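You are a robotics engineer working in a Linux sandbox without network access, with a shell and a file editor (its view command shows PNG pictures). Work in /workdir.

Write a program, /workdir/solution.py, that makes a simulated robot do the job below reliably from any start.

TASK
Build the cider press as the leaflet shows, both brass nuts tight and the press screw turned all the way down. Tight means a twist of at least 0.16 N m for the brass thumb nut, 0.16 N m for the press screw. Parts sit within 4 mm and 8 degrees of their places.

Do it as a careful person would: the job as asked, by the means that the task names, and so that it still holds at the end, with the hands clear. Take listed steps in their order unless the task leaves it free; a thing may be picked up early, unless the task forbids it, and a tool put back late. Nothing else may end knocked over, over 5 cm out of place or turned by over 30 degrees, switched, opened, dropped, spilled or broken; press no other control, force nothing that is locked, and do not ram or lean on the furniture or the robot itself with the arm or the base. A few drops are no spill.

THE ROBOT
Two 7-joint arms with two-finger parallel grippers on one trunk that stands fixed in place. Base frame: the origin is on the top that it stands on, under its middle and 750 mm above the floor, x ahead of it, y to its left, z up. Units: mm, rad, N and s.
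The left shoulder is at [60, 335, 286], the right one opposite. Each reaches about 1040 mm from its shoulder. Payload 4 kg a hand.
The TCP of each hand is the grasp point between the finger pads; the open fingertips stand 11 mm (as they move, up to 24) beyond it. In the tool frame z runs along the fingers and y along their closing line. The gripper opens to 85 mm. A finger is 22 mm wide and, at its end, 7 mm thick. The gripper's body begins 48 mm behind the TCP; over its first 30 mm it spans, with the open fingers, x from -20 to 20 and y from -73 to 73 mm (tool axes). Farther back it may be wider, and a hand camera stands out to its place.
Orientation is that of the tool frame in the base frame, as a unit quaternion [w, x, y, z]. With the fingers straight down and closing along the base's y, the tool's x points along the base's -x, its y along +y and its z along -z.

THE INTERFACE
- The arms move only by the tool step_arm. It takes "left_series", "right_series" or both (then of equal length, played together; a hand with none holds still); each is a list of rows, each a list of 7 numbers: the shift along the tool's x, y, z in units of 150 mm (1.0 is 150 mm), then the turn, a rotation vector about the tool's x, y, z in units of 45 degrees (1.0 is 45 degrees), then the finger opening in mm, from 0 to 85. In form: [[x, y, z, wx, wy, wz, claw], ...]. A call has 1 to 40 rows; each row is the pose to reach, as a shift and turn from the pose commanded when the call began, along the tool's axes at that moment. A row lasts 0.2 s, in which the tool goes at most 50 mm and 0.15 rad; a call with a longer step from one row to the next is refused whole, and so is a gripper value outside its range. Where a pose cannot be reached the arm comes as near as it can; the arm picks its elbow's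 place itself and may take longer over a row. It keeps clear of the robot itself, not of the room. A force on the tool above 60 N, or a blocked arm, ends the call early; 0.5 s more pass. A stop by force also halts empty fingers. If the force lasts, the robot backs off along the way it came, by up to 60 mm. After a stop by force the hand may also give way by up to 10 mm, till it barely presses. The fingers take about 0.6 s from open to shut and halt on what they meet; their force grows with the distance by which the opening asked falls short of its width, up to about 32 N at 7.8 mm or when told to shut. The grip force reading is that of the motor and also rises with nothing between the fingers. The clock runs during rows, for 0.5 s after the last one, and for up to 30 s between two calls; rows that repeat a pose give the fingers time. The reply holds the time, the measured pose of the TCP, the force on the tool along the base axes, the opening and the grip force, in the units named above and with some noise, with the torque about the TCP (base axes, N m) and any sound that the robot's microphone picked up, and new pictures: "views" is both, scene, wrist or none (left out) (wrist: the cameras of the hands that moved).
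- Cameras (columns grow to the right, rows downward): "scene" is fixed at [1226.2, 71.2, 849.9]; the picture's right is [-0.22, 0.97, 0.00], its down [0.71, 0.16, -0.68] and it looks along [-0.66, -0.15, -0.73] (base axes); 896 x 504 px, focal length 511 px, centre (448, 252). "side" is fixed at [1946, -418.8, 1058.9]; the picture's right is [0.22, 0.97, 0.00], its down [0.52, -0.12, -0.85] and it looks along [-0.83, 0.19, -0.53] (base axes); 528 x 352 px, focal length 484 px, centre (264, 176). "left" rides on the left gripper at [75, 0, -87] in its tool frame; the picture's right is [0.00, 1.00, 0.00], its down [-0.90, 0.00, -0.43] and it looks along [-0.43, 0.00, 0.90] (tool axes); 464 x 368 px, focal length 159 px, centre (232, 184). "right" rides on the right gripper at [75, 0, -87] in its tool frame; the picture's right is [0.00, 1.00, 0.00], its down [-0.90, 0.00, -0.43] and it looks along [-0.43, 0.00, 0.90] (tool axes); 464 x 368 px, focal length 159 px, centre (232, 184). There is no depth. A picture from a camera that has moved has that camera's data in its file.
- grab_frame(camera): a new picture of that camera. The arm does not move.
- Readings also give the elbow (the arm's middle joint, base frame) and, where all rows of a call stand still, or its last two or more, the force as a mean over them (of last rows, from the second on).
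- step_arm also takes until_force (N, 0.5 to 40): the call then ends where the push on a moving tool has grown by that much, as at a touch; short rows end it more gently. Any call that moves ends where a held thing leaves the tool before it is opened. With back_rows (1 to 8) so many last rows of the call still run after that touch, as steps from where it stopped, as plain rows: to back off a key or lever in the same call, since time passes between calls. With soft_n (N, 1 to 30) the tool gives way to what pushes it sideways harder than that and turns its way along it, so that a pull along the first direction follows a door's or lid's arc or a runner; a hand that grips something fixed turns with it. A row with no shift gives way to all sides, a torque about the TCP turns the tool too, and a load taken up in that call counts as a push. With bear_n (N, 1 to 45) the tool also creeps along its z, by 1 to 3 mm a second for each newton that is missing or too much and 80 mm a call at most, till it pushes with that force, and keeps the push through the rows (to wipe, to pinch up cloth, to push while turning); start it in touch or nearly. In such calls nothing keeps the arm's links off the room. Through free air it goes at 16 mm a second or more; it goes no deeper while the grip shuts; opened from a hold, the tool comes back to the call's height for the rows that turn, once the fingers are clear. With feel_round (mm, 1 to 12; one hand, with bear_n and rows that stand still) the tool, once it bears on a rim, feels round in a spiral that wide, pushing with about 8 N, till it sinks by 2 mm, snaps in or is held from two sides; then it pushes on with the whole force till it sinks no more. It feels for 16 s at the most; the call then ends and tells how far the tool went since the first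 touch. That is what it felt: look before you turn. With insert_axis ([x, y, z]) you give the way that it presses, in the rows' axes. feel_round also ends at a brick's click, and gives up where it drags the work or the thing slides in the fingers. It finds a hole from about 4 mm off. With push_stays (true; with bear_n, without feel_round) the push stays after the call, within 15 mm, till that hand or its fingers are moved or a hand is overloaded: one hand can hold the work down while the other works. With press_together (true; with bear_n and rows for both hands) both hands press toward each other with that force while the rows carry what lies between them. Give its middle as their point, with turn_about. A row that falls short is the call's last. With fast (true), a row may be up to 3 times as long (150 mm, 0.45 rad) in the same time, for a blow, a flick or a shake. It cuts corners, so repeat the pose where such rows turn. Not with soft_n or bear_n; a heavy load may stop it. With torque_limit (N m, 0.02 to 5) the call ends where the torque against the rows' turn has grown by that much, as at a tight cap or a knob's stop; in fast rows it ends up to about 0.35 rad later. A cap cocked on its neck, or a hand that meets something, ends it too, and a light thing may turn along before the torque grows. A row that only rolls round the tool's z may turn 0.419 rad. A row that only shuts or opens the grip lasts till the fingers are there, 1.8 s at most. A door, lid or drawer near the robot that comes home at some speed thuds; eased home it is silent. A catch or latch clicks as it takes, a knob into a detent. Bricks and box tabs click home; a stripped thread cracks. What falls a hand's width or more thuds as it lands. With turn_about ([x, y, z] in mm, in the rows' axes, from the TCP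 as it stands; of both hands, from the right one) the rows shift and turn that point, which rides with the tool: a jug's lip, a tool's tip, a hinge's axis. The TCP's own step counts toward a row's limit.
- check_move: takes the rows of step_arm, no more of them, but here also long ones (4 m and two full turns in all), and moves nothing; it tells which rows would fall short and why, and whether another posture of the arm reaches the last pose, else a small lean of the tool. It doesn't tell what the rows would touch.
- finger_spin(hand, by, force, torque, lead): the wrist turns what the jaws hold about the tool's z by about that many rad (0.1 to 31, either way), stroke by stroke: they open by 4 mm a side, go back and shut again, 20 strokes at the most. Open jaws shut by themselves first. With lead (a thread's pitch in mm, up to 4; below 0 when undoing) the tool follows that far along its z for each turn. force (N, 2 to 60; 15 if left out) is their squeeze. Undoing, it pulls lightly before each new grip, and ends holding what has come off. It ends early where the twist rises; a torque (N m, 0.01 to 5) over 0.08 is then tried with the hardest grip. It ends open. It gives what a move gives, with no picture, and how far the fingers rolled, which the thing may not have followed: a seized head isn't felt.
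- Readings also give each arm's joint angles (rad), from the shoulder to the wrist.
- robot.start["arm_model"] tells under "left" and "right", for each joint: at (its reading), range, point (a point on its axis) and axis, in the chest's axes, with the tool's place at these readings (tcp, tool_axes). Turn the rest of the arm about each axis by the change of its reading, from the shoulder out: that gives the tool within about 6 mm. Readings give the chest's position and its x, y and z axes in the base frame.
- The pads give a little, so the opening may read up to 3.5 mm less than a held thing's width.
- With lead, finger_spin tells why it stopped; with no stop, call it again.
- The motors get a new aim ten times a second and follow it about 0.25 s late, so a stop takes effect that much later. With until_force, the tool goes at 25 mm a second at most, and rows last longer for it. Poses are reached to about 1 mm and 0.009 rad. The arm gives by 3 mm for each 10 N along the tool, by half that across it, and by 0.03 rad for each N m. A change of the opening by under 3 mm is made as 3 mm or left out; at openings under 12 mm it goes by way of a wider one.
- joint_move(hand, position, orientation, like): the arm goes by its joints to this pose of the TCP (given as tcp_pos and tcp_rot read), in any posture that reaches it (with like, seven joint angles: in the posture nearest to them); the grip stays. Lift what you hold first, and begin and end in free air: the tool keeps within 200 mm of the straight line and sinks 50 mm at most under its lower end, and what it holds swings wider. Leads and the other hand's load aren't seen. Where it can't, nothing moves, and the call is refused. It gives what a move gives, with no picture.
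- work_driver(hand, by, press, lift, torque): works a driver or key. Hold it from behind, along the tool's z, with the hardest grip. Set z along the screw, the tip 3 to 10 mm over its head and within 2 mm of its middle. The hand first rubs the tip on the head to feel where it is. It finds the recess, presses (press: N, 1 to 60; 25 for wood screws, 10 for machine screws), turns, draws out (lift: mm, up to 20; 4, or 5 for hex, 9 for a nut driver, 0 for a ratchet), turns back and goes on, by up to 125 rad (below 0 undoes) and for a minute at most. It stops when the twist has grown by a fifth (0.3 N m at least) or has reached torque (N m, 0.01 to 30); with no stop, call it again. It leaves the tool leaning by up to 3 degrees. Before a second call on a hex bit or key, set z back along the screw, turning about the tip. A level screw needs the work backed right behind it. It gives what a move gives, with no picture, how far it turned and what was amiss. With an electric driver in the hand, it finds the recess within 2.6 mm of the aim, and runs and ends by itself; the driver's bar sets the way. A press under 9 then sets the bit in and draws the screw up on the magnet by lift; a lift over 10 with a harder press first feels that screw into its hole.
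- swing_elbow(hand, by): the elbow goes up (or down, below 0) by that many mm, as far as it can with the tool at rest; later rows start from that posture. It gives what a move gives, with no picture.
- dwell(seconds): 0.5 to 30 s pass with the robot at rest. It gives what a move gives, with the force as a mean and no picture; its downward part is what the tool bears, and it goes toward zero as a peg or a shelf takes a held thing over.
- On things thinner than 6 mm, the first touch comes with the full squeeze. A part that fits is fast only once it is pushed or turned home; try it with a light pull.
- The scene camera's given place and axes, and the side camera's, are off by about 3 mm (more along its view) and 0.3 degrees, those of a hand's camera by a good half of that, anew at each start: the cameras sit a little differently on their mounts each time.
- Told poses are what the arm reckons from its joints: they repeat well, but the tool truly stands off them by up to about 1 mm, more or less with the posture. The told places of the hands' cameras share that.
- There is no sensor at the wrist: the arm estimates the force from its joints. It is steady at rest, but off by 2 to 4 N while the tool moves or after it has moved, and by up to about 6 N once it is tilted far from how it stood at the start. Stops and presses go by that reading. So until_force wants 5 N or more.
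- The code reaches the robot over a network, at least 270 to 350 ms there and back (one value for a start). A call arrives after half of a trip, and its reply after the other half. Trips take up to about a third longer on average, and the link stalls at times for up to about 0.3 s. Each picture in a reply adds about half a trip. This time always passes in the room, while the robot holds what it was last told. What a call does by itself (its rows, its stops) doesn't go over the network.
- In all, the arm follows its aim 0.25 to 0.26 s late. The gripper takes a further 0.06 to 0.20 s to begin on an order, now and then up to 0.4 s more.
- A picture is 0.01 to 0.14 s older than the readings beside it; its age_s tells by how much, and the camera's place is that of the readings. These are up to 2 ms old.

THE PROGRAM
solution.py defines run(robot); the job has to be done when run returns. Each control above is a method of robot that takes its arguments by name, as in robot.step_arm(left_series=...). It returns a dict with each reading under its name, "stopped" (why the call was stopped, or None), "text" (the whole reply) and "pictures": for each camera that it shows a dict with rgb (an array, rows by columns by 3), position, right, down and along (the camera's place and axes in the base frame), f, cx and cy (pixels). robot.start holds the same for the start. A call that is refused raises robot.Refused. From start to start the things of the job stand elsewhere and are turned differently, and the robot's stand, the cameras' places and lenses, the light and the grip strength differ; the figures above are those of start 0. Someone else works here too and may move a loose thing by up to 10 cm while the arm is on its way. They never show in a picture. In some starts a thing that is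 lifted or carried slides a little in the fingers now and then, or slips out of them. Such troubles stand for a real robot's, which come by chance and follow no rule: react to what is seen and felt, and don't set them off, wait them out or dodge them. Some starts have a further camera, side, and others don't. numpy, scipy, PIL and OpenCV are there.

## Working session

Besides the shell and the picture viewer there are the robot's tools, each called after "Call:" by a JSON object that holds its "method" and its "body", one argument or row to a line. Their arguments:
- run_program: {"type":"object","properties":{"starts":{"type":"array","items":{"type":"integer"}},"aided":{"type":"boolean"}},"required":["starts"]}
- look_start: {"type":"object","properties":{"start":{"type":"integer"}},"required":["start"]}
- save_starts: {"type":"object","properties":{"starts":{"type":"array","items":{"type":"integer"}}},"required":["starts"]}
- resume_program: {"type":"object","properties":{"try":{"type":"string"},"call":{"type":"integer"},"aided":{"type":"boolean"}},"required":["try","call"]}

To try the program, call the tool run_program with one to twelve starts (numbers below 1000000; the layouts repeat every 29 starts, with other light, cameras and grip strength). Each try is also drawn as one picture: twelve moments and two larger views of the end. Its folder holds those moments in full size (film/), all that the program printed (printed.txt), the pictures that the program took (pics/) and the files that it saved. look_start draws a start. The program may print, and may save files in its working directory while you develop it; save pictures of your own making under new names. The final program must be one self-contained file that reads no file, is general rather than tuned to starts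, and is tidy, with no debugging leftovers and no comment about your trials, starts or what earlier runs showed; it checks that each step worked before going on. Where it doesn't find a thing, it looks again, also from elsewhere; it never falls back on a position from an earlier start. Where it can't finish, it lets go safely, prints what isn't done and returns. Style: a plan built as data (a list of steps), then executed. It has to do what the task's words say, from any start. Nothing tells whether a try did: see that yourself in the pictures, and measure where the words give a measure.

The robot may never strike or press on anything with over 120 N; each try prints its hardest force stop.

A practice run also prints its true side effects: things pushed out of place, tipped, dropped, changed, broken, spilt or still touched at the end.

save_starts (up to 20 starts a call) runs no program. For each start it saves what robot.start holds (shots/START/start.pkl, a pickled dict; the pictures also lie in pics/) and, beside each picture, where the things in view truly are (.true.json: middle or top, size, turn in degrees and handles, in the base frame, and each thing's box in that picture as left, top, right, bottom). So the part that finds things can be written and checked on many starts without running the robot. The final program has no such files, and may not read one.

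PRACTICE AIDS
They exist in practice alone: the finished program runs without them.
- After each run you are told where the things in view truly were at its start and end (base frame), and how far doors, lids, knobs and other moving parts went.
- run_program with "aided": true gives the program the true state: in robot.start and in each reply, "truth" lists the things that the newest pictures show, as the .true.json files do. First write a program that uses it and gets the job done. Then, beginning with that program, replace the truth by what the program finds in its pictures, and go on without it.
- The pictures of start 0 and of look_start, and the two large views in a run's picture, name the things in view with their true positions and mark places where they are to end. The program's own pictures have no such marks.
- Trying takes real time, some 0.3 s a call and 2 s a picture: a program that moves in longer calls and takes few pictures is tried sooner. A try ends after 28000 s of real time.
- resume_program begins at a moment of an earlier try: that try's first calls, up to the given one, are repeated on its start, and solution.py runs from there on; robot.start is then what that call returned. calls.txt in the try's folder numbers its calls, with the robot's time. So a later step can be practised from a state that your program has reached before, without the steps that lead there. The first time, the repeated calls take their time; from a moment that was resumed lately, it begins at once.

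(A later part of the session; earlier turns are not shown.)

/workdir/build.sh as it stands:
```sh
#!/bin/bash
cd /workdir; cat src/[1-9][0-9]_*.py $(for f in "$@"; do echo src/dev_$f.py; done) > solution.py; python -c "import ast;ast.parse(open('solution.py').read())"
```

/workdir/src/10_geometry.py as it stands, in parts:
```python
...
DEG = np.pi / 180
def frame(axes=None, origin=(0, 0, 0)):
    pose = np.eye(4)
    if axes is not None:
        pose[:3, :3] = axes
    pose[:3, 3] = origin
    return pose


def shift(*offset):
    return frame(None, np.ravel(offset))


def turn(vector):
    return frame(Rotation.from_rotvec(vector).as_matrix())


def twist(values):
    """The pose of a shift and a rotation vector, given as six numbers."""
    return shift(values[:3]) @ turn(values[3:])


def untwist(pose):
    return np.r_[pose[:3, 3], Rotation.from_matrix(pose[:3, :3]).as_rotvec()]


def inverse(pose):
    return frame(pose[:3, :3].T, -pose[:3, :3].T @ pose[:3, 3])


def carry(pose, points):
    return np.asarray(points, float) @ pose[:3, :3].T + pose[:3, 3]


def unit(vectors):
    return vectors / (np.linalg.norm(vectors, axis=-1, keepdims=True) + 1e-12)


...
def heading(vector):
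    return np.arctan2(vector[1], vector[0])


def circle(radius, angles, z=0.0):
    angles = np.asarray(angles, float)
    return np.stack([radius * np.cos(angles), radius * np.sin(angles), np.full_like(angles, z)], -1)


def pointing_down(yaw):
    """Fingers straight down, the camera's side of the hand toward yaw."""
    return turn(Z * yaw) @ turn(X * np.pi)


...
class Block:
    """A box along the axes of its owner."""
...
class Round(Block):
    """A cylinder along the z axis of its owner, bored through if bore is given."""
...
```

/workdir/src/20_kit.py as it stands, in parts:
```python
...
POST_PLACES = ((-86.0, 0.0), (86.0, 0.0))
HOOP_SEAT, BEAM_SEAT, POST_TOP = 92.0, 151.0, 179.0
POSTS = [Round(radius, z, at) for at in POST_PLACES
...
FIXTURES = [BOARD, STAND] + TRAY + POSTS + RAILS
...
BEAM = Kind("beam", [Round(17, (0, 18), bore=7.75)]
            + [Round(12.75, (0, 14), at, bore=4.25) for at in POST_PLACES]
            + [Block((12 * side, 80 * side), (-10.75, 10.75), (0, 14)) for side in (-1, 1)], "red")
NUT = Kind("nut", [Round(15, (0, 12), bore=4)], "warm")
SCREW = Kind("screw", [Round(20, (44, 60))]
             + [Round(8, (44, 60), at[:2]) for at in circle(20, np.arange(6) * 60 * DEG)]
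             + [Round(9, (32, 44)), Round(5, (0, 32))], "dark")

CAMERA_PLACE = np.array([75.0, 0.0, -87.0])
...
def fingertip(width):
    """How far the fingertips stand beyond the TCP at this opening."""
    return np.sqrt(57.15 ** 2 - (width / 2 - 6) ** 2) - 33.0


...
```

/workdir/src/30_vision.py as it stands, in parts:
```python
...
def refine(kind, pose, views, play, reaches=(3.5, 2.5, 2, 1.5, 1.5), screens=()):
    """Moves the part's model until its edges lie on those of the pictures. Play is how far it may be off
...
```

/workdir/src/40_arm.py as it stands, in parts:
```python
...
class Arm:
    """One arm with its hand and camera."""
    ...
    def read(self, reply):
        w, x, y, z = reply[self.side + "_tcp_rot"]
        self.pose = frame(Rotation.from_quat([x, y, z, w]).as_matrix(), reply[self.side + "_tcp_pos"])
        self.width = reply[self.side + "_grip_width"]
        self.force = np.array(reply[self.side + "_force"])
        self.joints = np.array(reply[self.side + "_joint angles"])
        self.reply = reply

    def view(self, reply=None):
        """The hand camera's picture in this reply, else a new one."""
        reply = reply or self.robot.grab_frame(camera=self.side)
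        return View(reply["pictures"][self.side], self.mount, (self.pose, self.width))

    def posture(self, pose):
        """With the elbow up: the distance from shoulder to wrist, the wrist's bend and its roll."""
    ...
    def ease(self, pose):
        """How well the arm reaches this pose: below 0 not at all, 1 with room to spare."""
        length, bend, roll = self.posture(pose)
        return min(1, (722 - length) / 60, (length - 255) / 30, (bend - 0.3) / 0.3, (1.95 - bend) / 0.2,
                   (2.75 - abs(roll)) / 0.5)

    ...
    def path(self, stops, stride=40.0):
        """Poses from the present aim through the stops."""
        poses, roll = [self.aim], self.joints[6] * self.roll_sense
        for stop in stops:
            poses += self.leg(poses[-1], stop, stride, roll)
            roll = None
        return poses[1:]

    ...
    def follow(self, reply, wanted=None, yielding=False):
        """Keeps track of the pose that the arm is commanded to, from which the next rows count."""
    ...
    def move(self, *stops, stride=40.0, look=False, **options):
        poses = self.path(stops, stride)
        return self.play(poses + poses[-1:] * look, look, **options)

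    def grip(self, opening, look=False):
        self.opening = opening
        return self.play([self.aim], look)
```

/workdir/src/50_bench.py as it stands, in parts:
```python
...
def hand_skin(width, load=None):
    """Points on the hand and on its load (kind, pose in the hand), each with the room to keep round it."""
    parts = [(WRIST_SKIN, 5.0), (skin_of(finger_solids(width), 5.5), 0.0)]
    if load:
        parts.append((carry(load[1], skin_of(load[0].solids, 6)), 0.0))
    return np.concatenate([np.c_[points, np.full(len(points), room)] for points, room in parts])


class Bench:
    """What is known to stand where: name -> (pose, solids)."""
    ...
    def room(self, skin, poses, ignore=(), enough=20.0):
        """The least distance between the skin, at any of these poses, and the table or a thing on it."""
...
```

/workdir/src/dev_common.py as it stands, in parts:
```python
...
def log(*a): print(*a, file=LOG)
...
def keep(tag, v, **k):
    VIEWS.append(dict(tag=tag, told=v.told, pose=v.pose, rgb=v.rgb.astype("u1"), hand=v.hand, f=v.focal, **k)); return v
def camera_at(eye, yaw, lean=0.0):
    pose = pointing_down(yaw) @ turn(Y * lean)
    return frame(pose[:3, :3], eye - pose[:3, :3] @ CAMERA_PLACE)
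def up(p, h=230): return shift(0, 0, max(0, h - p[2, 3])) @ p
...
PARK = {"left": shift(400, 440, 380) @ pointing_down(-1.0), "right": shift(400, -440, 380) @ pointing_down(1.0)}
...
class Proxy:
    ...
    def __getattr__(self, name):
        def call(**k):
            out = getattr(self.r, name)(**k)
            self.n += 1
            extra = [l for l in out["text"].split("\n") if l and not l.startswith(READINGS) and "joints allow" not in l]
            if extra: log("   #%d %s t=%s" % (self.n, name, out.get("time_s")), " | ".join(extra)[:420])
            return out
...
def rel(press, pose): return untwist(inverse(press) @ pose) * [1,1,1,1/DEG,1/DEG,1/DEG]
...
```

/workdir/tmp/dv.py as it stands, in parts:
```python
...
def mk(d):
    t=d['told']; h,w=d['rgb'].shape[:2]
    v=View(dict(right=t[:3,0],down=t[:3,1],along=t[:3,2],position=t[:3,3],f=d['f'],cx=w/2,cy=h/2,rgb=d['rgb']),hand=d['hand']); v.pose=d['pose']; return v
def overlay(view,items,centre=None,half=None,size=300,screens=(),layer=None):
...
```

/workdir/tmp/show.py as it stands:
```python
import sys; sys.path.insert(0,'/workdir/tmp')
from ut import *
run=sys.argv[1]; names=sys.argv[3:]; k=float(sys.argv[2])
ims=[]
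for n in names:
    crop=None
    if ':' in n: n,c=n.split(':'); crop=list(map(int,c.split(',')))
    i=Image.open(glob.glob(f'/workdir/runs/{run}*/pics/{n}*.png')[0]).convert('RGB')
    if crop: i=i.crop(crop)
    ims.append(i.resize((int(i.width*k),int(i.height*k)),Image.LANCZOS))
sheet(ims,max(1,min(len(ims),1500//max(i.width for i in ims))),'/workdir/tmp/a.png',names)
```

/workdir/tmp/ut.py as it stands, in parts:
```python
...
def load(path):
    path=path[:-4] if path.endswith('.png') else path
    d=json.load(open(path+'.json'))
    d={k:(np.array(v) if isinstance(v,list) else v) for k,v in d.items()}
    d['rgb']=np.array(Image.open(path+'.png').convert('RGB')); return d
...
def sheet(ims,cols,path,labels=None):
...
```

View /workdir/tmp/a.png

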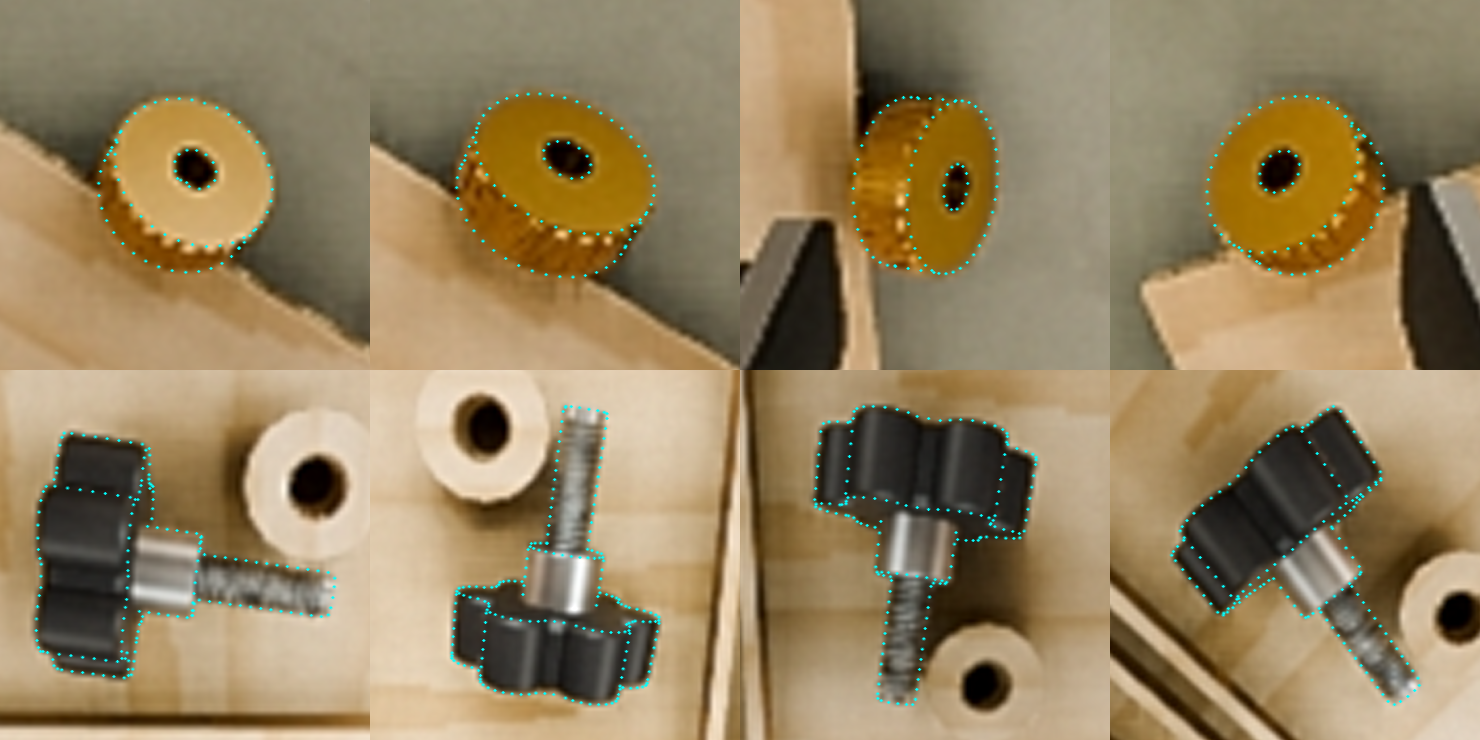

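```bash
cd /workdir; python - <<'E'
s=open('src/20_kit.py').read()
s=s.replace('Round(15, (0, 12), bore=4)','Round(15, (0, 11), bore=4)')
s=s.replace('''[Round(20, (44, 60))]
             + [Round(8, (44, 60), at[:2]) for at in circle(20, np.arange(6) * 60 * DEG)]
             + [Round(9, (32, 44)), Round(5, (0, 32))]''','''[Round(21, (46, 64))]
             + [Round(8, (46, 64), at[:2]) for at in circle(19, np.arange(6) * 60 * DEG)]
             + [Round(9.5, (32, 46)), Round(5, (0, 32))]''')
open('src/20_kit.py','w').write(s)
E
cat > src/dev_t5.py <<'E'
FIRST = 191
def trial(robot):
    L, R = Arm(robot, "left"), Arm(robot, "right")
    press = twist(np.array([484.6, 11.2, 0, 0, 0, 0.7854]))
    L.mount = twist(np.array([0.1976, 0.1193, -1.6837, 0.00076, 0.0042, 0.00081]))
    A = L
    for name, c, yaw, post in (("B", (812.8, 266, 12.3), 45, 86), ("A", (853.7, 147.5, 12.3), -45, -86)):
        A.opening = 46
        at = shift(c) @ pointing_down(yaw * DEG) @ turn(Y * 28 * DEG) @ shift(0, 0, 5 - fingertip(30))
        log(A.posture(at))
        A.move(up(A.aim, 230), up(at @ shift(0, 0, -40), 150), at @ shift(0, 0, -40))
        A.move(at, stride=10, look=True); keep(name + "at", A.view(A.reply))
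        A.grip(0); log("w", A.width, A.force)
        A.move(shift(0, 0, 50) @ A.aim, stride=15, look=True); keep(name + "lift", A.view(A.reply))
        spot = carry(press, (200, 0, 9))
        put = shift(spot + 16 * Z) @ pointing_down(yaw * DEG) @ turn(Y * 40 * DEG) @ shift(0, 0, 5 - fingertip(30))
        A.move(shift(0, 0, 40) @ put, shift(0, 0, 8) @ put)
        A.move(shift(0, 0, -15) @ put, stride=4, until_force=6); log("touch", A.pose[2, 3] - put[2, 3])
        A.grip(46)
        A.move(shift(0, 0, 40) @ A.aim)
        g = shift(0, 0, 2) @ pointing_down(-np.pi / 2) @ shift(0, 0, -fingertip(30))
        nut = shift(spot) @ turn(Z * 45 * DEG)
        A.move(shift(0, 0, 40) @ nut @ g, look=True); v = keep(name + "staged", A.view(A.reply))
        fits = [refine(NUT, nut @ shift(x, y, 0), [v], [4, 4, .1, .003, .003, .001], (5, 3, 2, 1.5)) for x in (-6, 0, 6) for y in (-6, 0, 6)]
        fit = max(fits, key=lambda f: f.support); nut = fit.pose; log("staged", rel(press, nut), fit.support)
        A.move(nut @ g, stride=10); A.grip(0); held = inverse(A.pose) @ nut
        A.move(shift(0, 0, 60) @ A.aim, look=True); v = keep(name + "held", A.view(A.reply), held=held)
        fit = refine(NUT, A.pose @ held, [v], [2, 2, 1, .01, .01, .001]); log("in hand", A.width, untwist(inverse(A.pose) @ fit.pose)[:3], untwist(held)[:3], fit.support)
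        held[1, 3] = 0
        seat = press @ shift(post, 0, POST_TOP)
        hov = shift(0, 0, 8) @ seat @ inverse(held)
        A.move(up(A.aim, 260), up(hov, 260), hov, look=True); keep(name + "hov", A.view(A.reply), held=held)
        A.move(shift(0, 0, -20) @ hov, stride=3, until_force=6, look=True); keep(name + "down", A.view(A.reply), held=held)
        log("nut at", rel(press, A.pose @ held), A.force, robot.n)
        for k in range(4):
            r = robot.finger_spin(hand="left", by=25, force=15, torque=0.25, lead=1.25); A.follow(r)
            log("spun", rel(press, A.pose @ held), A.force, A.width, r["stopped"])
            keep(name + "spin%d" % k, A.view())
            if r["stopped"] or "twist" in r["text"]: break
        A.opening = 44
        A.move(shift(0, 0, 50) @ A.aim, look=True); keep(name + "up", A.view(A.reply))
        break
E
./build.sh common t5
```

```text
(no output)
```

Call:
{"method": "resume_program", "body": {
  "try": "010_start0",
  "call": 191
}}

```text
start 0: the program ran to its end; ended at 591 s after 17 calls; force stops 1, the hardest at 116 N; side effects: none; picture: runs/011_start0/film.png
truly, at the start (base frame, mm): oak stave middle [283.0, -304.0, 53.0], turned 45.0 degrees; oak stave middle [313.0, -274.0, 53.0], turned 45.0 degrees; oak stave middle [342.0, -245.0, 53.0], turned 45.0 degrees; oak stave middle [372.0, -215.0, 53.0], turned 45.0 degrees; oak stave middle [241.0, -262.0, 53.0], turned 45.0 degrees; oak stave middle [270.0, -232.0, 53.0], turned 45.0 degrees; oak stave middle [300.0, -202.0, 53.0], turned 45.0 degrees; oak stave middle [330.0, -172.0, 53.0], turned 45.0 degrees; oak stave middle [198.0, -219.0, 53.0], turned 45.0 degrees; oak stave middle [228.0, -189.0, 53.0], turned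 45.0 degrees; oak stave middle [257.0, -160.0, 53.0], turned 45.0 degrees; oak stave middle [287.0, -130.0, 53.0], turned 45.0 degrees; iron hoop middle [635.0, 235.0, 17.0], turned 45.0 degrees; oak plunger middle [322.0, -60.0, 53.0], turned 45.0 degrees; thrust cap middle [792.0, 101.0, 17.0], turned 62.0 degrees; press beam middle [716.0, 154.0, 18.0], turned 45.0 degrees
truly, at the end (base frame, mm): oak stave middle [497.0, -48.0, 71.0], turned 121.0 degrees; oak stave middle [423.0, 24.0, 71.0], turned 151.0 degrees; oak stave middle [444.0, -48.0, 71.0], turned 61.0 degrees; oak stave middle [496.0, 44.0, 71.0], turned 61.0 degrees; oak stave middle [516.0, -28.0, 71.0], turned -29.0 degrees; oak stave middle [417.0, -2.0, 71.0], turned -179.0 degrees; oak stave middle [469.0, 51.0, 71.0], turned 91.0 degrees; oak stave middle [516.0, 26.0, 71.0], turned -149.0 degrees; oak stave middle [523.0, -1.0, 71.0], turned 1.0 degrees; oak stave middle [471.0, -55.0, 71.0], turned 90.0 degrees; oak stave middle [443.0, 44.0, 71.0], turned 121.0 degrees; oak stave middle [424.0, -29.0, 71.0], turned -150.0 degrees; iron hoop middle [469.0, -2.0, 100.0], turned 46.0 degrees; oak plunger middle [471.0, 0.0, 86.0], turned 46.0 degrees; thrust cap middle [471.0, 0.0, 128.0], turned 62.0 degrees; press beam middle [470.0, -2.0, 159.0], turned 46.0 degrees
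```

```bash
cd /workdir; d=$(ls -d runs/* | tail -1); cat $d/log.txt; cat > tmp/views.py <<'E'
import sys; sys.path.insert(0,'/workdir/tmp')
from ut import *
import re
run=sys.argv[1]; pat=sys.argv[2] if len(sys.argv)>2 else '.'; crop=list(map(int,sys.argv[3].split(','))) if len(sys.argv)>3 else None
d=sorted(glob.glob(f'/workdir/runs/{run}*'))[-1] if run!='last' else sorted(glob.glob('/workdir/runs/*'))[-1]
V=[v for v in pickle.load(open(d+'/views.pkl','rb')) if re.search(pat,v['tag'])]
ims=[Image.fromarray(v['rgb']) for v in V]
if crop: ims=[i.crop(crop) for i in ims]
cols=2 if len(ims)<=4 else 3 if len(ims)<=6 else 4 if len(ims)<=16 else 6
w=1480//cols
sheet([i.resize((w,int(i.height*w/i.width)),Image.LANCZOS) for i in ims],cols,'/workdir/tmp/a.png',[v['tag'] for v in V])
E
python tmp/views.py last . 132,90,332,270
```

```text
(np.float64(668.1469067184178), np.float64(0.9132508859782693), np.float64(-1.3537671559633109))
w 28.1 [ 0.7 -2.  -0.2]
   #197 step_arm t=549.3 stops so far: 1, the hardest at 116 N | stopped in row 1 (left hand): the force on the tool passed its limit at 116 N (the readings are from after the stop); the commanded pose is now the measured one
touch 30.376523225933084
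   #198 step_arm t=550.6 stops so far: 1, the hardest at 116 N
   #199 step_arm t=551.8 stops so far: 1, the hardest at 116 N
   #200 step_arm t=555.6 stops so far: 1, the hardest at 116 N
staged [208.98   1.3    9.01   0.     0.    -0.  ] 0.7916128270557281
   #201 step_arm t=557.6 stops so far: 1, the hardest at 116 N
   #202 step_arm t=559.5 stops so far: 1, the hardest at 116 N
   #203 step_arm t=560.9 stops so far: 1, the hardest at 116 N
in hand 27.7 [-0.23 -0.09 24.85] [ 0.63 -0.14 25.59] 0.6950888456508768
   #204 step_arm t=564.3 stops so far: 1, the hardest at 116 N
   #205 step_arm t=566.3 stops so far: 1, the hardest at 116 N | stopped in row 5 (left hand): the force on the tool changed by as much as was asked; the commanded pose now lies on the row's line, as far along as the tool got
nut at [ 86.13   0.22 179.51  -0.21  -0.09  -0.11] [-1.  -1.   1.2] 205
   #206 finger_spin t=588.6 heard: thud | stops so far: 1, the hardest at 116 N | fingers rolled: 2.967 | strokes: 2 | stopped: the grip shut on nothing
spun [ 82.77   0.14 178.01  -0.4    0.06   9.9 ] [-0.2  0.5  0.2] 0.0 the grip shut on nothing
   #207 grab_frame t=None taken
   #208 step_arm t=590.5 stops so far: 1, the hardest at 116 N
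```

View /workdir/tmp/a.png

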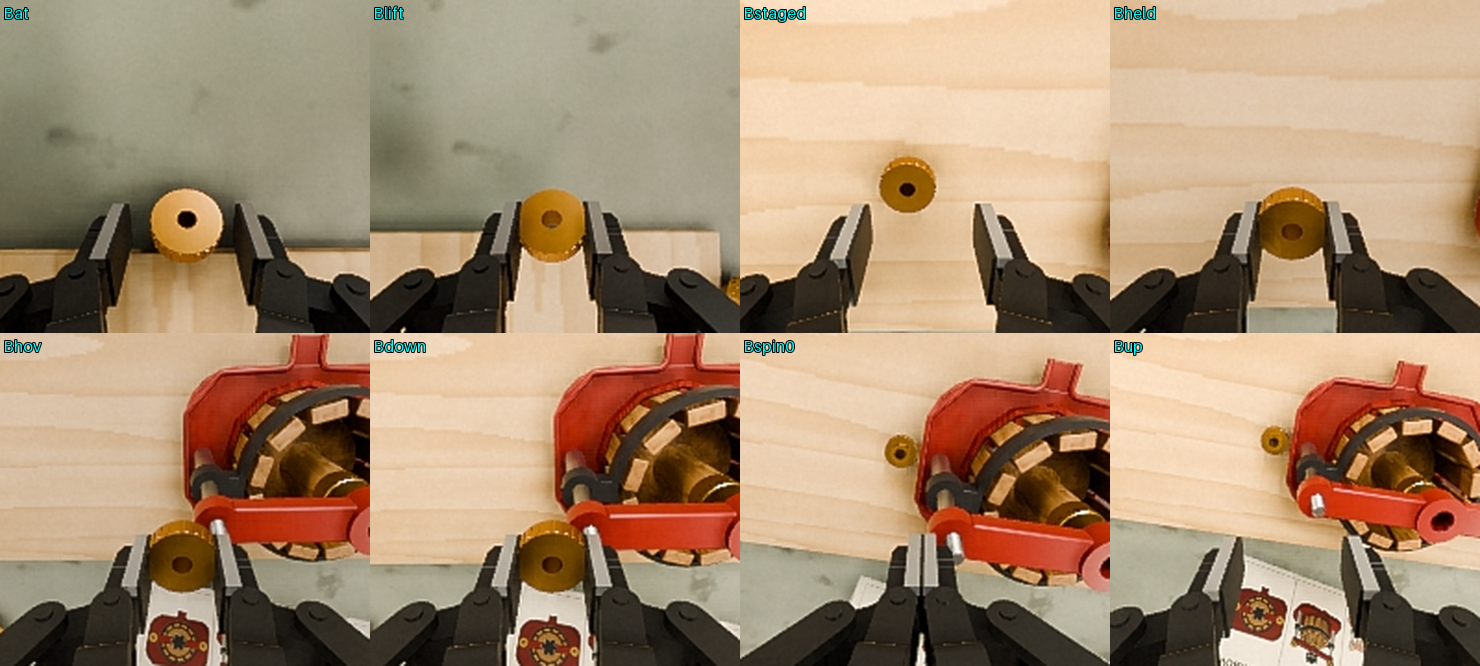

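```bash
cd /workdir; sed -i 's/spot = carry(press, (200, 0, 9))/spot = carry(press, (290, 20, 9) if name == "B" else (260, 0, 9))/; /^        break$/d' src/dev_t5.py; sed -i 's/ and "joints allow" not in l/ and "joints allow" not in l and "stops so far" not in l/' src/dev_common.py; ./build.sh common t5
```

```text
(no output)
```

Call:
{"method": "resume_program", "body": {
  "try": "010_start0",
  "call": 191
}}

```text
start 0: the program ran to its end; ended at 981 s after 42 calls; force stops 0; side effects: none; picture: runs/012_start0/film.png
truly, at the start (base frame, mm): oak stave middle [283.0, -304.0, 53.0], turned 45.0 degrees; oak stave middle [313.0, -274.0, 53.0], turned 45.0 degrees; oak stave middle [342.0, -245.0, 53.0], turned 45.0 degrees; oak stave middle [372.0, -215.0, 53.0], turned 45.0 degrees; oak stave middle [241.0, -262.0, 53.0], turned 45.0 degrees; oak stave middle [270.0, -232.0, 53.0], turned 45.0 degrees; oak stave middle [300.0, -202.0, 53.0], turned 45.0 degrees; oak stave middle [330.0, -172.0, 53.0], turned 45.0 degrees; oak stave middle [198.0, -219.0, 53.0], turned 45.0 degrees; oak stave middle [228.0, -189.0, 53.0], turned 45.0 degrees; oak stave middle [257.0, -160.0, 53.0], turned 45.0 degrees; oak stave middle [287.0, -130.0, 53.0], turned 45.0 degrees; iron hoop middle [635.0, 235.0, 17.0], turned 45.0 degrees; oak plunger middle [322.0, -60.0, 53.0], turned 45.0 degrees; thrust cap middle [792.0, 101.0, 17.0], turned 62.0 degrees; press beam middle [716.0, 154.0, 18.0], turned 45.0 degrees
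truly, at the end (base frame, mm): oak stave middle [511.0, -34.0, 71.0], turned 120.0 degrees; oak stave middle [439.0, 38.0, 71.0], turned 151.0 degrees; oak stave middle [459.0, -35.0, 71.0], turned 60.0 degrees; oak stave middle [511.0, 56.0, 71.0], turned 59.0 degrees; oak stave middle [531.0, -15.0, 71.0], turned -30.0 degrees; oak stave middle [431.0, 11.0, 71.0], turned 180.0 degrees; oak stave middle [485.0, 64.0, 71.0], turned 90.0 degrees; oak stave middle [530.0, 38.0, 71.0], turned -150.0 degrees; oak stave middle [537.0, 11.0, 71.0], turned 1.0 degrees; oak stave middle [485.0, -42.0, 71.0], turned 90.0 degrees; oak stave middle [458.0, 57.0, 71.0], turned 120.0 degrees; oak stave middle [439.0, -15.0, 71.0], turned -150.0 degrees; iron hoop middle [484.0, 11.0, 100.0], turned 45.0 degrees; oak plunger middle [484.0, 11.0, 86.0], turned 45.0 degrees; thrust cap middle [485.0, 11.0, 128.0], turned 61.0 degrees; press beam middle [485.0, 11.0, 159.0], turned 45.0 degrees
```

```bash
cd /workdir; d=$(ls -d runs/* | tail -1); cat $d/log.txt; python tmp/views.py last 'hov|down|spin|up' 132,90,332,270
```

```text
(np.float64(668.1469067184178), np.float64(0.9132508859782693), np.float64(-1.3537671559633109))
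w 28.1 [ 0.2 -2.5 -1.1]
   #197 step_arm t=549.8 stopped in row 6 (left hand): the force on the tool changed by as much as was asked; the commanded pose now lies on the row's line, as far along as the tool got
touch -4.423476774066913
staged [286.48  22.08   9.     0.     0.    -0.  ] 0.8401923011819201
in hand 27.7 [-0.42  0.05 24.85] [ 0.1  -0.05 25.5 ] 0.7600278066800864
   #205 step_arm t=566.6 stopped in row 5 (left hand): the force on the tool changed by as much as was asked; the commanded pose now lies on the row's line, as far along as the tool got
nut at [ 85.96  -0.19 180.8    0.     0.    -0.  ] [-1.3 -1.1  1.9] 205
   #206 finger_spin t=629.3 fingers rolled: 15.533 | strokes: 6
spun [  86.15   -0.33  178.4     0.78    0.31 -169.99] [-1.  -0.7 -0.2] 42.2 None
   #207 grab_frame t=None taken
   #208 finger_spin t=701.8 fingers rolled: 15.708 | strokes: 6
spun [  86.37   -0.34  175.2     0.44   -1.12 -169.99] [ 0.4 -1.9  0. ] 42.2 None
   #209 grab_frame t=None taken
   #210 finger_spin t=756.8 fingers rolled: 9.006 | strokes: 5 | stopped: the twist at the wrist rose to the torque asked for
spun [  86.06   -0.03  173.2     0.11   -1.18 -120.24] [ 0.3 -0.8 -0.4] 42.2 the twist at the wrist rose to the torque asked for
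   #211 grab_frame t=None taken
(np.float64(689.2956443258503), np.float64(0.8295424458417765), np.float64(0.8940896449745431))
w 27.7 [ 3.4 -2.6  2. ]
   #218 step_arm t=773.2 stopped in row 5 (left hand): the force on the tool changed by as much as was asked; the commanded pose now lies on the row's line, as far along as the tool got
touch -3.4234767740669128
staged [260.57   9.98   9.    -0.    -0.    -0.  ] 0.8491805003063353
in hand 27.7 [-0.31 -0.26 24.83] [ 0.1   0.01 25.5 ] 0.6861392448957959
   #226 step_arm t=789.0 stopped in row 5 (left hand): the force on the tool changed by as much as was asked; the commanded pose now lies on the row's line, as far along as the tool got
nut at [-86.33   0.08 181.     0.    -0.    -0.15] [-0.7 -1.6  0.9] 226
   #227 finger_spin t=852.3 fingers rolled: 16.057 | strokes: 6
spun [-85.59   0.08 178.21  -1.31  -1.21 159.67] [ 0.8 -2.2 -0.1] 42.2 None
   #228 grab_frame t=None taken
   #229 finger_spin t=924.5 fingers rolled: 15.708 | strokes: 6
spun [-85.57   0.14 174.51  -1.59  -0.1  159.1 ] [-0.5 -0.9 -1.4] 42.2 None
   #230 grab_frame t=None taken
   #231 finger_spin t=979.2 fingers rolled: 9.006 | strokes: 5 | stopped: the twist at the wrist rose to the torque asked for
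spun [ -85.95    0.11  172.31    0.44   -1.3  -150.04] [ 0.4 -0.9  0.2] 42.2 the twist at the wrist rose to the torque asked for
   #232 grab_frame t=None taken
```

View /workdir/tmp/a.png

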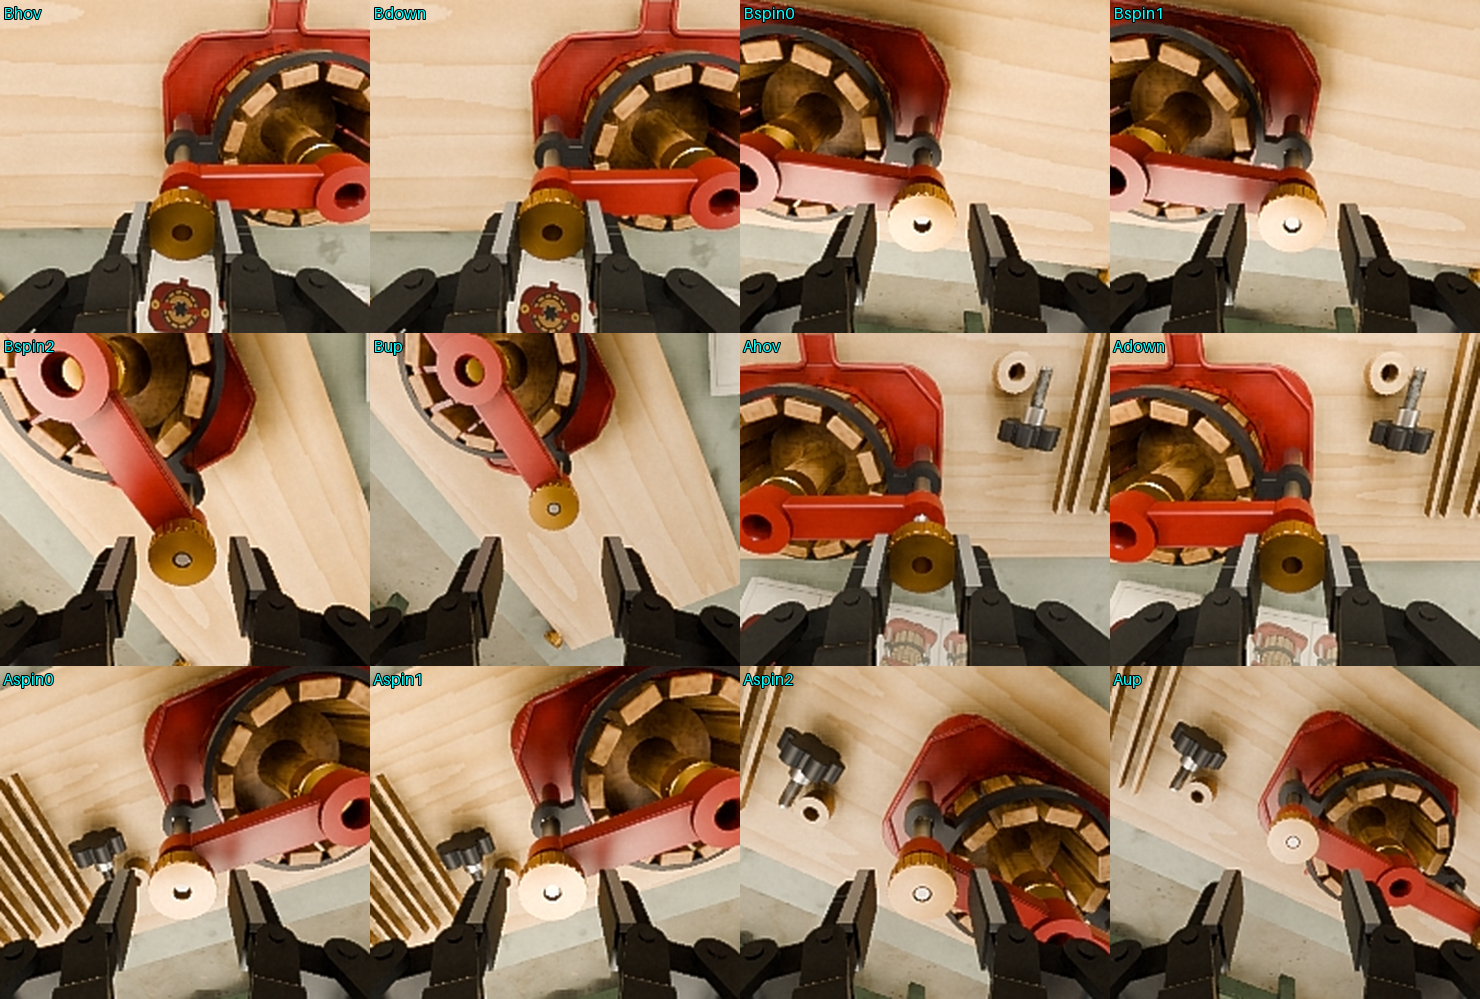

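```bash
cd /workdir; tail -3 runs/012_start0/calls.txt; cat > src/dev_t6.py <<'E'
FIRST = 233
def trial(robot):
    L, R = Arm(robot, "left"), Arm(robot, "right")
    press = twist(np.array([484.6, 11.2, 0, 0, 0, 0.7854]))
    R.mount = twist(np.array([-1.825, 0.968, 1.551, -0.0027, 0.0016, 0.0004]))
    L.move(up(L.aim, 330), PARK["left"])
    A = R; A.opening = 85
    for k, (u, v, z, lean) in enumerate(((-86, -130, 215, 60), (-86, -105, 190, 60), (-20, -130, 200, 60))):
        # camera below the tool, looking level toward +v
        pose = press @ camera_at(np.array([u, v, z]), -np.pi / 2, -lean * DEG)
        log(A.posture(pose), pose[:3, 3])
        A.move(up(A.aim, 300) if not k else A.aim, up(pose, 300) if not k else pose, pose, look=True, stride=25); keep("side%d" % k, A.view(A.reply))
    A.move(up(A.aim, 330), PARK["right"])
E
./build.sh common t6
```

```text
231 979.2 s finger_spin
232 979.5 s grab_frame
233 981.0 s step_arm
```

```bash
cd /workdir; python - <<'E'
import sys; sys.path.insert(0,'tmp')
from dv import *
press=twist(np.array([484.6, 11.2, 0, 0, 0, 0.7854]))
B=Bench(); B.things['p']=(press,FIXTURES+[Block((-105,105),(-68,68),(0,185))])
for (u, v, z, lean) in ((-86, -130, 215, 60), (-86, -105, 190, 60), (-20, -130, 200, 60),(-86,-170,190,50),(-86,-200,190,50),(-86,-170,200,45)):
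    pose = pointing_down(-np.pi/2) @ turn(Y * -lean*DEG); pose=press@frame(pose[:3, :3], np.array([u,v,z]) - pose[:3, :3] @ CAMERA_PLACE)
    print(carry(inverse(press),pose[:3,3]),B.room(hand_skin(85),[pose]))
V=pickle.load(open('runs/012_start0/views.pkl','rb'))
for d in V:
    if d['tag'][1:] in('spin0','spin1','spin2','up'):
        v=mk(d); u=86 if d['tag'][0]=='B' else -86
        f=max((refine(NUT,press@shift(u,0,z),[v],[.3,.3,4,.003,.003,.001]) for z in range(162,182,3)),key=lambda f:f.support)
        print(d['tag'],carry(inverse(press),f.pose[:3,3]),f.support)
E
```

```text
[-86.   -17.16 236.45] 20.0
[-86.     7.84 211.45] 11.437717233152568
[-20.   -17.16 221.45] 20.0
[-86.   -55.15 191.53] -8.950796997095097
[-86.   -85.15 191.53] 6.382601265168513
[-86.   -55.45 191.51] -9.02453075127525
Bspin0 [ 85.97   0.02 175.16] 0.6288583895054661
Bspin1 [ 85.95   0.04 172.2 ] 0.6284117124688612
Bspin2 [ 85.92  -0.09 170.3 ] 0.6198593712559347
Bup [ 85.98  -0.06 169.84] 0.6629557259407173
Aspin0 [-86.03  -0.03 175.01] 0.7160360128444718
Aspin1 [-85.97  -0.02 172.4 ] 0.7013184798812988
Aspin2 [-86.05   0.02 171.28] 0.5963150216480713
Aup [-86.     0.03 170.15] 0.6049682145914712
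```

```bash
cd /workdir; python - <<'E'
import sys; sys.path.insert(0,'tmp')
from dv import *
press=twist(np.array([484.6, 11.2, 0, 0, 0, 0.7854]))
V=pickle.load(open('runs/012_start0/views.pkl','rb'))
vs=[mk(d) for d in V if d['tag'] in('Bhov','Bspin0','Bspin2','Ahov','Aspin0','Aspin2')]
ims=[]
for v,u,z in zip(vs,(86,86,86,-86,-86,-86),(189,175,170,189,175,170)):
    ims.append(overlay(v,[(BEAM.solids,press@shift(0,0,151)),(NUT.solids,press@shift(u,0,z))],centre=carry(press,(u*.8,0,165)),half=50,size=490))
sheet(ims,3,'tmp/a.png')
E
```

```text
(no output)
```

View /workdir/tmp/a.png

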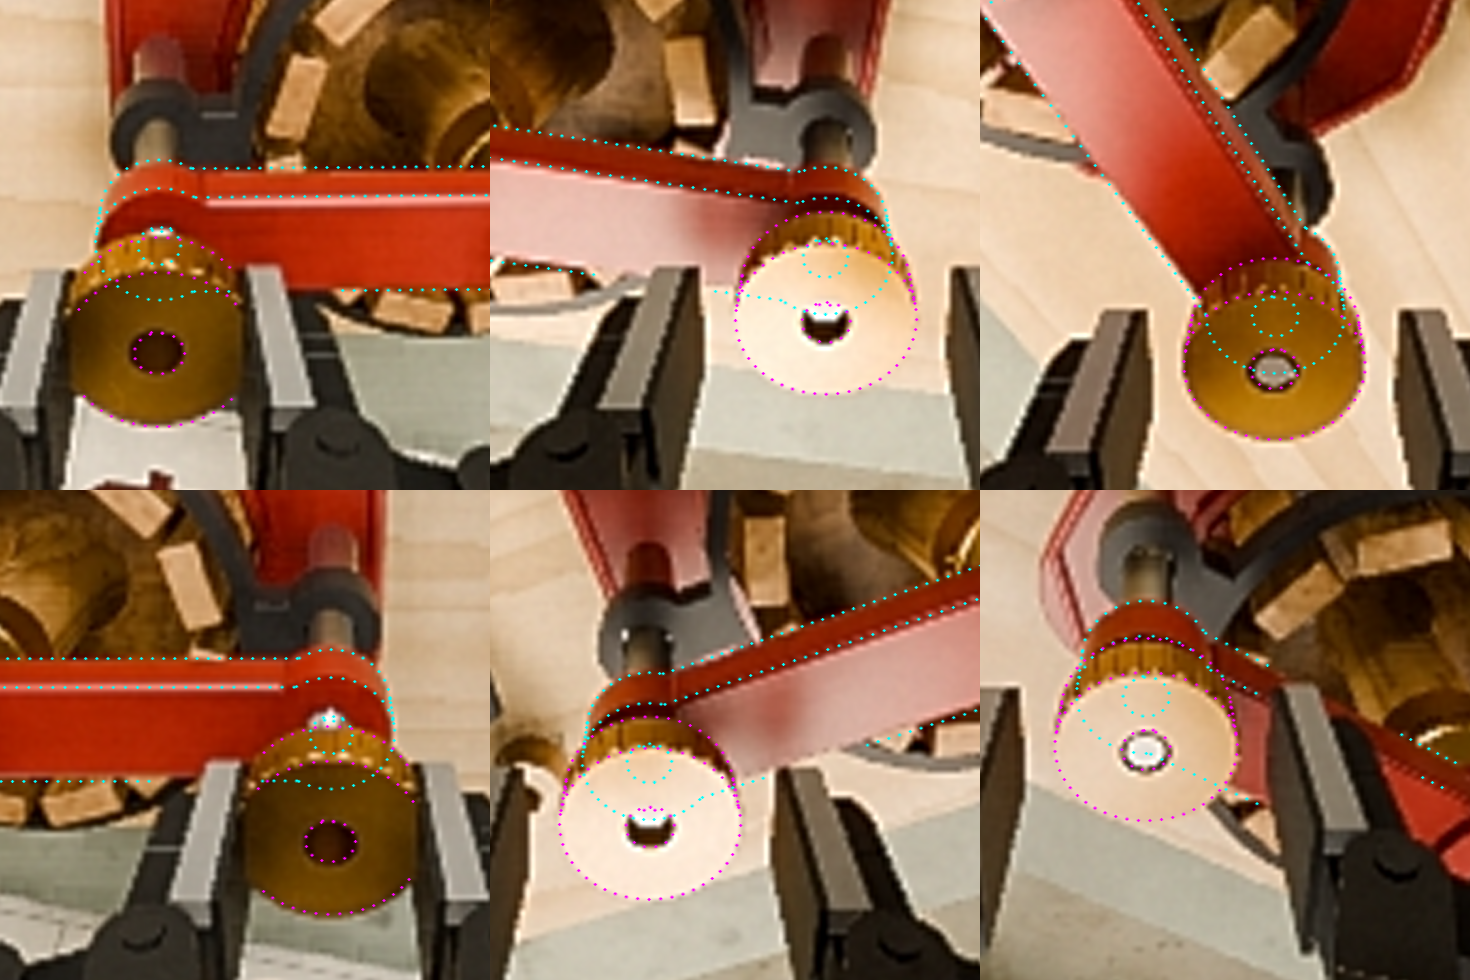

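```bash
cd /workdir; python - <<'E'
import sys; sys.path.insert(0,'tmp')
from dv import *
press=twist(np.array([484.6, 11.2, 0, 0, 0, 0.7854]))
V=pickle.load(open('runs/012_start0/views.pkl','rb'))
for d in V:
    v=mk(d); t=d['tag'][1:]
    if t=='staged': p=press@shift(*((286.5,22,9) if d['tag'][0]=='B' else (260.6,10,9)))
    elif 'held' in d: p=d['hand'][0]@d['held']
    else: continue
    f=max((refine(NUT,shift(unit(v.eye-p[:3,3])*z)@p,[v],[4,4,4,.003,.003,.001]) for z in range(-6,10,3)),key=lambda f:f.support)
    print(d['tag'],carry(inverse(press),p[:3,3]),carry(inverse(press),f.pose[:3,3]),f.support)
E
python - <<'E'
from PIL import Image
i=Image.open('/workdir/runs/009_start0/pics/'+'207_left.png'); print(i.size)
E
ls start0/ start0/pics; ls tmp/*.png; python tmp/show.py 008 3.2 179:290,60,464,368 177:290,60,464,368
```

```text
Bstaged [286.5  22.    9. ] [286.6   19.86  13.34] 0.8849688426106558
Bheld [286.64  22.15  68.9 ] [286.59  20.55  72.68] 0.8655845305264968
Bhov [ 86.46   0.16 186.6 ] [ 86.42  -1.26 190.06] 0.7545117103552079
Bdown [ 85.96  -0.19 180.8 ] [ 86.35  -1.79 184.46] 0.7784142034180209
Astaged [260.6  10.    9. ] [260.52   8.22  12.1 ] 0.8628400652027483
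Aheld [260.29   9.84  68.8 ] [260.64   7.89  72.98] 0.8139127896906404
Ahov [-86.54   0.58 187.7 ] [-85.94  -2.06 192.24] 0.8124647270471894
Adown [-86.33   0.08 181.  ] [-86.07  -2.57 185.63] 0.8207340533436591
(464, 368)
start0/:
pics

start0/pics:
000_left.json
000_left.png
000_right.json
000_right.png
000_scene.json
000_scene.png
000_side.json
000_side.png
tmp/a.png
tmp/b.png
tmp/m0.png
tmp/m1.png
tmp/m2.png
tmp/m3.png
tmp/m4.png
tmp/o0.png
tmp/o1.png
tmp/o2.png
```

View /workdir/tmp/a.png

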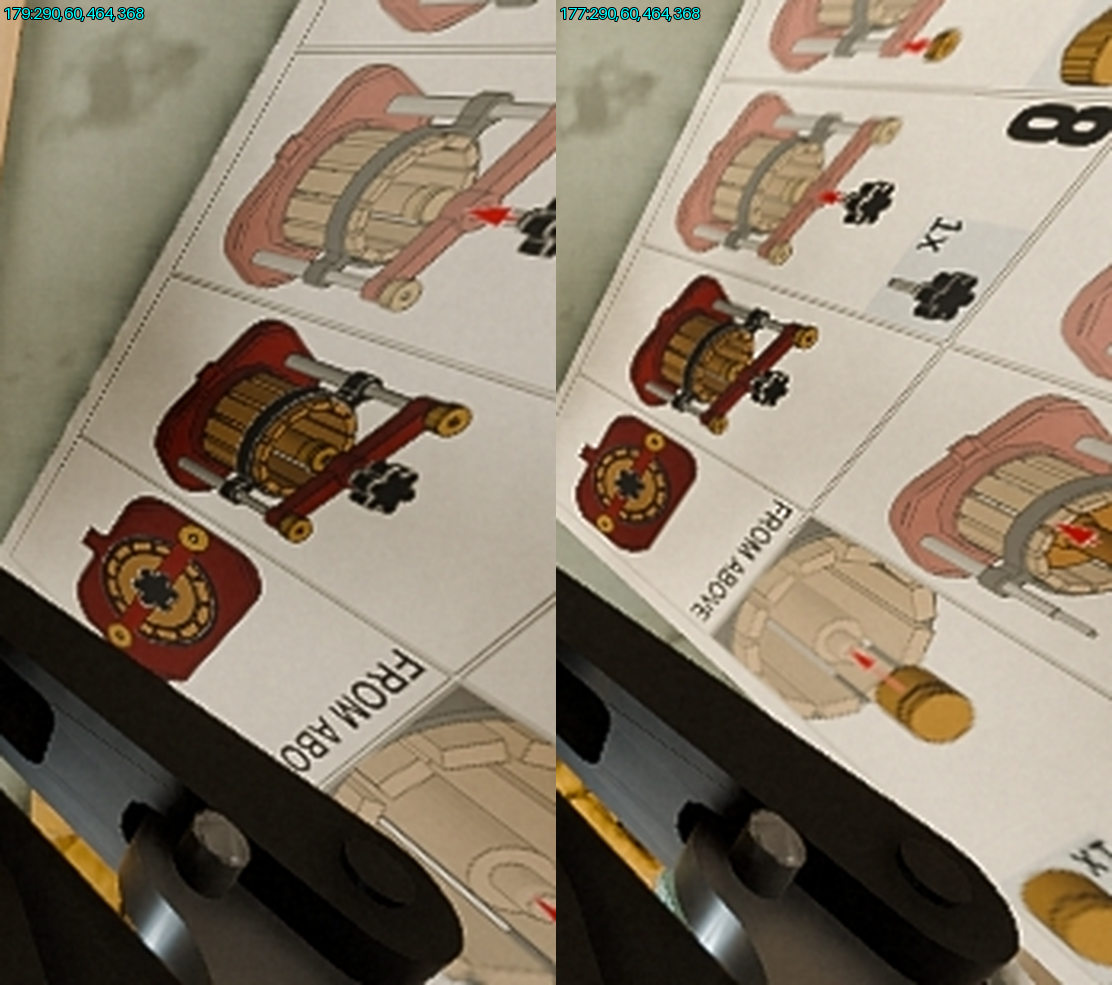

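```bash
cd /workdir; python - <<'E'
s=open('src/20_kit.py').read()
s=s.replace('[Round(15, (0, 11), bore=4)]','[Round(15, (4.5, 15.5), bore=4), Round(8, (0, 4.5), bore=4)]').replace('92.0, 151.0, 179.0','92.0, 151.0, 181.0')
open('src/20_kit.py','w').write(s)
E
cat > src/dev_t6.py <<'E'
FIRST = 233
def trial(robot):
    L, R = Arm(robot, "left"), Arm(robot, "right")
    press = twist(np.array([484.6, 11.2, 0, 0, 0, 0.7854]))
    R.mount = twist(np.array([-1.825, 0.968, 1.551, -0.0027, 0.0016, 0.0004]))
    L.move(up(L.aim, 330), PARK["left"])
    A = R; A.opening = 70
    B = Bench(); B.things['p'] = (press, FIXTURES + [Block((-105, 105), (-68, 68), (0, 185))])
    ax = unit(np.array([.14, .99, 0.0])); screw = press @ frame(np.array([np.cross(Z, ax), Z, ax]).T, (-189.6, -74.1, 32.5))
    opts = []
    for flip in (0, 1):
        g = shift(0, 0, 55) @ turn(-X * 45 * DEG) @ pointing_down(np.pi / 2 + np.pi * flip) @ shift(0, 0, 11 - fingertip(54))
        for az in range(0, 360, 15):
            seat = press @ shift(-165, -70, 9) @ turn(Z * az * DEG)
            opts.append((min(A.ease(screw @ g), A.ease(seat @ g), B.room(hand_skin(70), [screw @ g, seat @ g]) / 10), flip, az, g, seat))
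    opts.sort(key=lambda o: -o[0]); log([o[:3] for o in opts[:8]])
    _, _, _, g, seat = opts[0]
    at = screw @ g
    A.move(up(A.aim, 300), up(at @ shift(0, 0, -60), 250), at @ shift(0, 0, -60), look=True); keep("pre", A.view(A.reply))
    A.move(at, stride=10, look=True); keep("at", A.view(A.reply))
    A.grip(0); log("w", A.width, A.force); held = inverse(A.pose) @ screw
    A.move(shift(0, 0, 90) @ A.aim, stride=15, look=True); v = keep("lift", A.view(A.reply), held=held)
    fit = refine(SCREW, A.pose @ held, [v], [2, 2, 2, .05, .05, .1]); log("in hand", rel(A.pose @ held, fit.pose), fit.support)
    hov = shift(0, 0, 36) @ seat @ inverse(held)
    A.move(up(A.aim, 260), up(hov, 260), hov, look=True, stride=25); keep("hov", A.view(A.reply), held=held)
    A.move(shift(0, 0, -42) @ hov, stride=4, until_force=6, look=True); keep("down", A.view(A.reply), held=held)
    z = rel(press, A.pose @ held); log("screw at", z)
    if z[2] > 25: return
    A.grip(70); A.move(A.aim @ shift(0, 0, -50), stride=15)
    g = shift(0, 0, 48) @ pointing_down(0) @ shift(0, 0, -fingertip(49))
    seat = min((seat @ turn(Z * k * 60 * DEG) for k in range(6)), key=lambda s: abs(A.posture(s @ g)[2]) + 10 * (B.room(hand_skin(70), [s @ g]) < 5))
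    A.move(up(A.aim, 220), up(seat @ g, 220), shift(0, 0, 40) @ seat @ g, look=True); v = keep("stand", A.view(A.reply))
    fit = refine(SCREW, seat, [v], [1, 1, 3, .05, .05, .1]); log("stand", rel(seat, fit.pose), fit.support)
    screw = fit.pose
    A.move(screw @ g, stride=10); A.grip(0); held = inverse(A.pose) @ screw; log("w", A.width)
    A.move(shift(0, 0, 70) @ A.aim, stride=10, look=True); v = keep("held", A.view(A.reply), held=held)
    fit = refine(SCREW, A.pose @ held, [v], [2, 2, 2, .05, .05, .1]); log("in hand", rel(A.pose @ held, fit.pose), fit.support)
    held = inverse(g)
    seat = press @ shift(0, 0, 169) @ turn(Z * (heading(A.pose[:3, 0]) - .7854))
    hov = shift(0, 0, 8) @ seat @ g
    A.move(up(A.aim, 290), up(hov, 290), hov, look=True); keep("hov2", A.view(A.reply), held=held)
    A.move(shift(0, 0, -35) @ hov, stride=3, until_force=6, look=True); keep("down2", A.view(A.reply), held=held)
    log("screw at", rel(press, A.pose @ held), robot.n)
    for k in range(9):
        r = robot.finger_spin(hand="right", by=31, force=15, torque=0.25, lead=1.5); A.follow(r)
        log("spun", rel(press, A.pose @ held), A.force, A.width, r["stopped"])
        keep("spin%d" % k, A.view())
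        if r["stopped"]: break
    A.opening = 70
    A.move(shift(0, 0, 50) @ A.aim, look=True); keep("up", A.view(A.reply))
    A.move(up(A.aim, 330), PARK["right"])
E
./build.sh common t6
```

```text
(no output)
```

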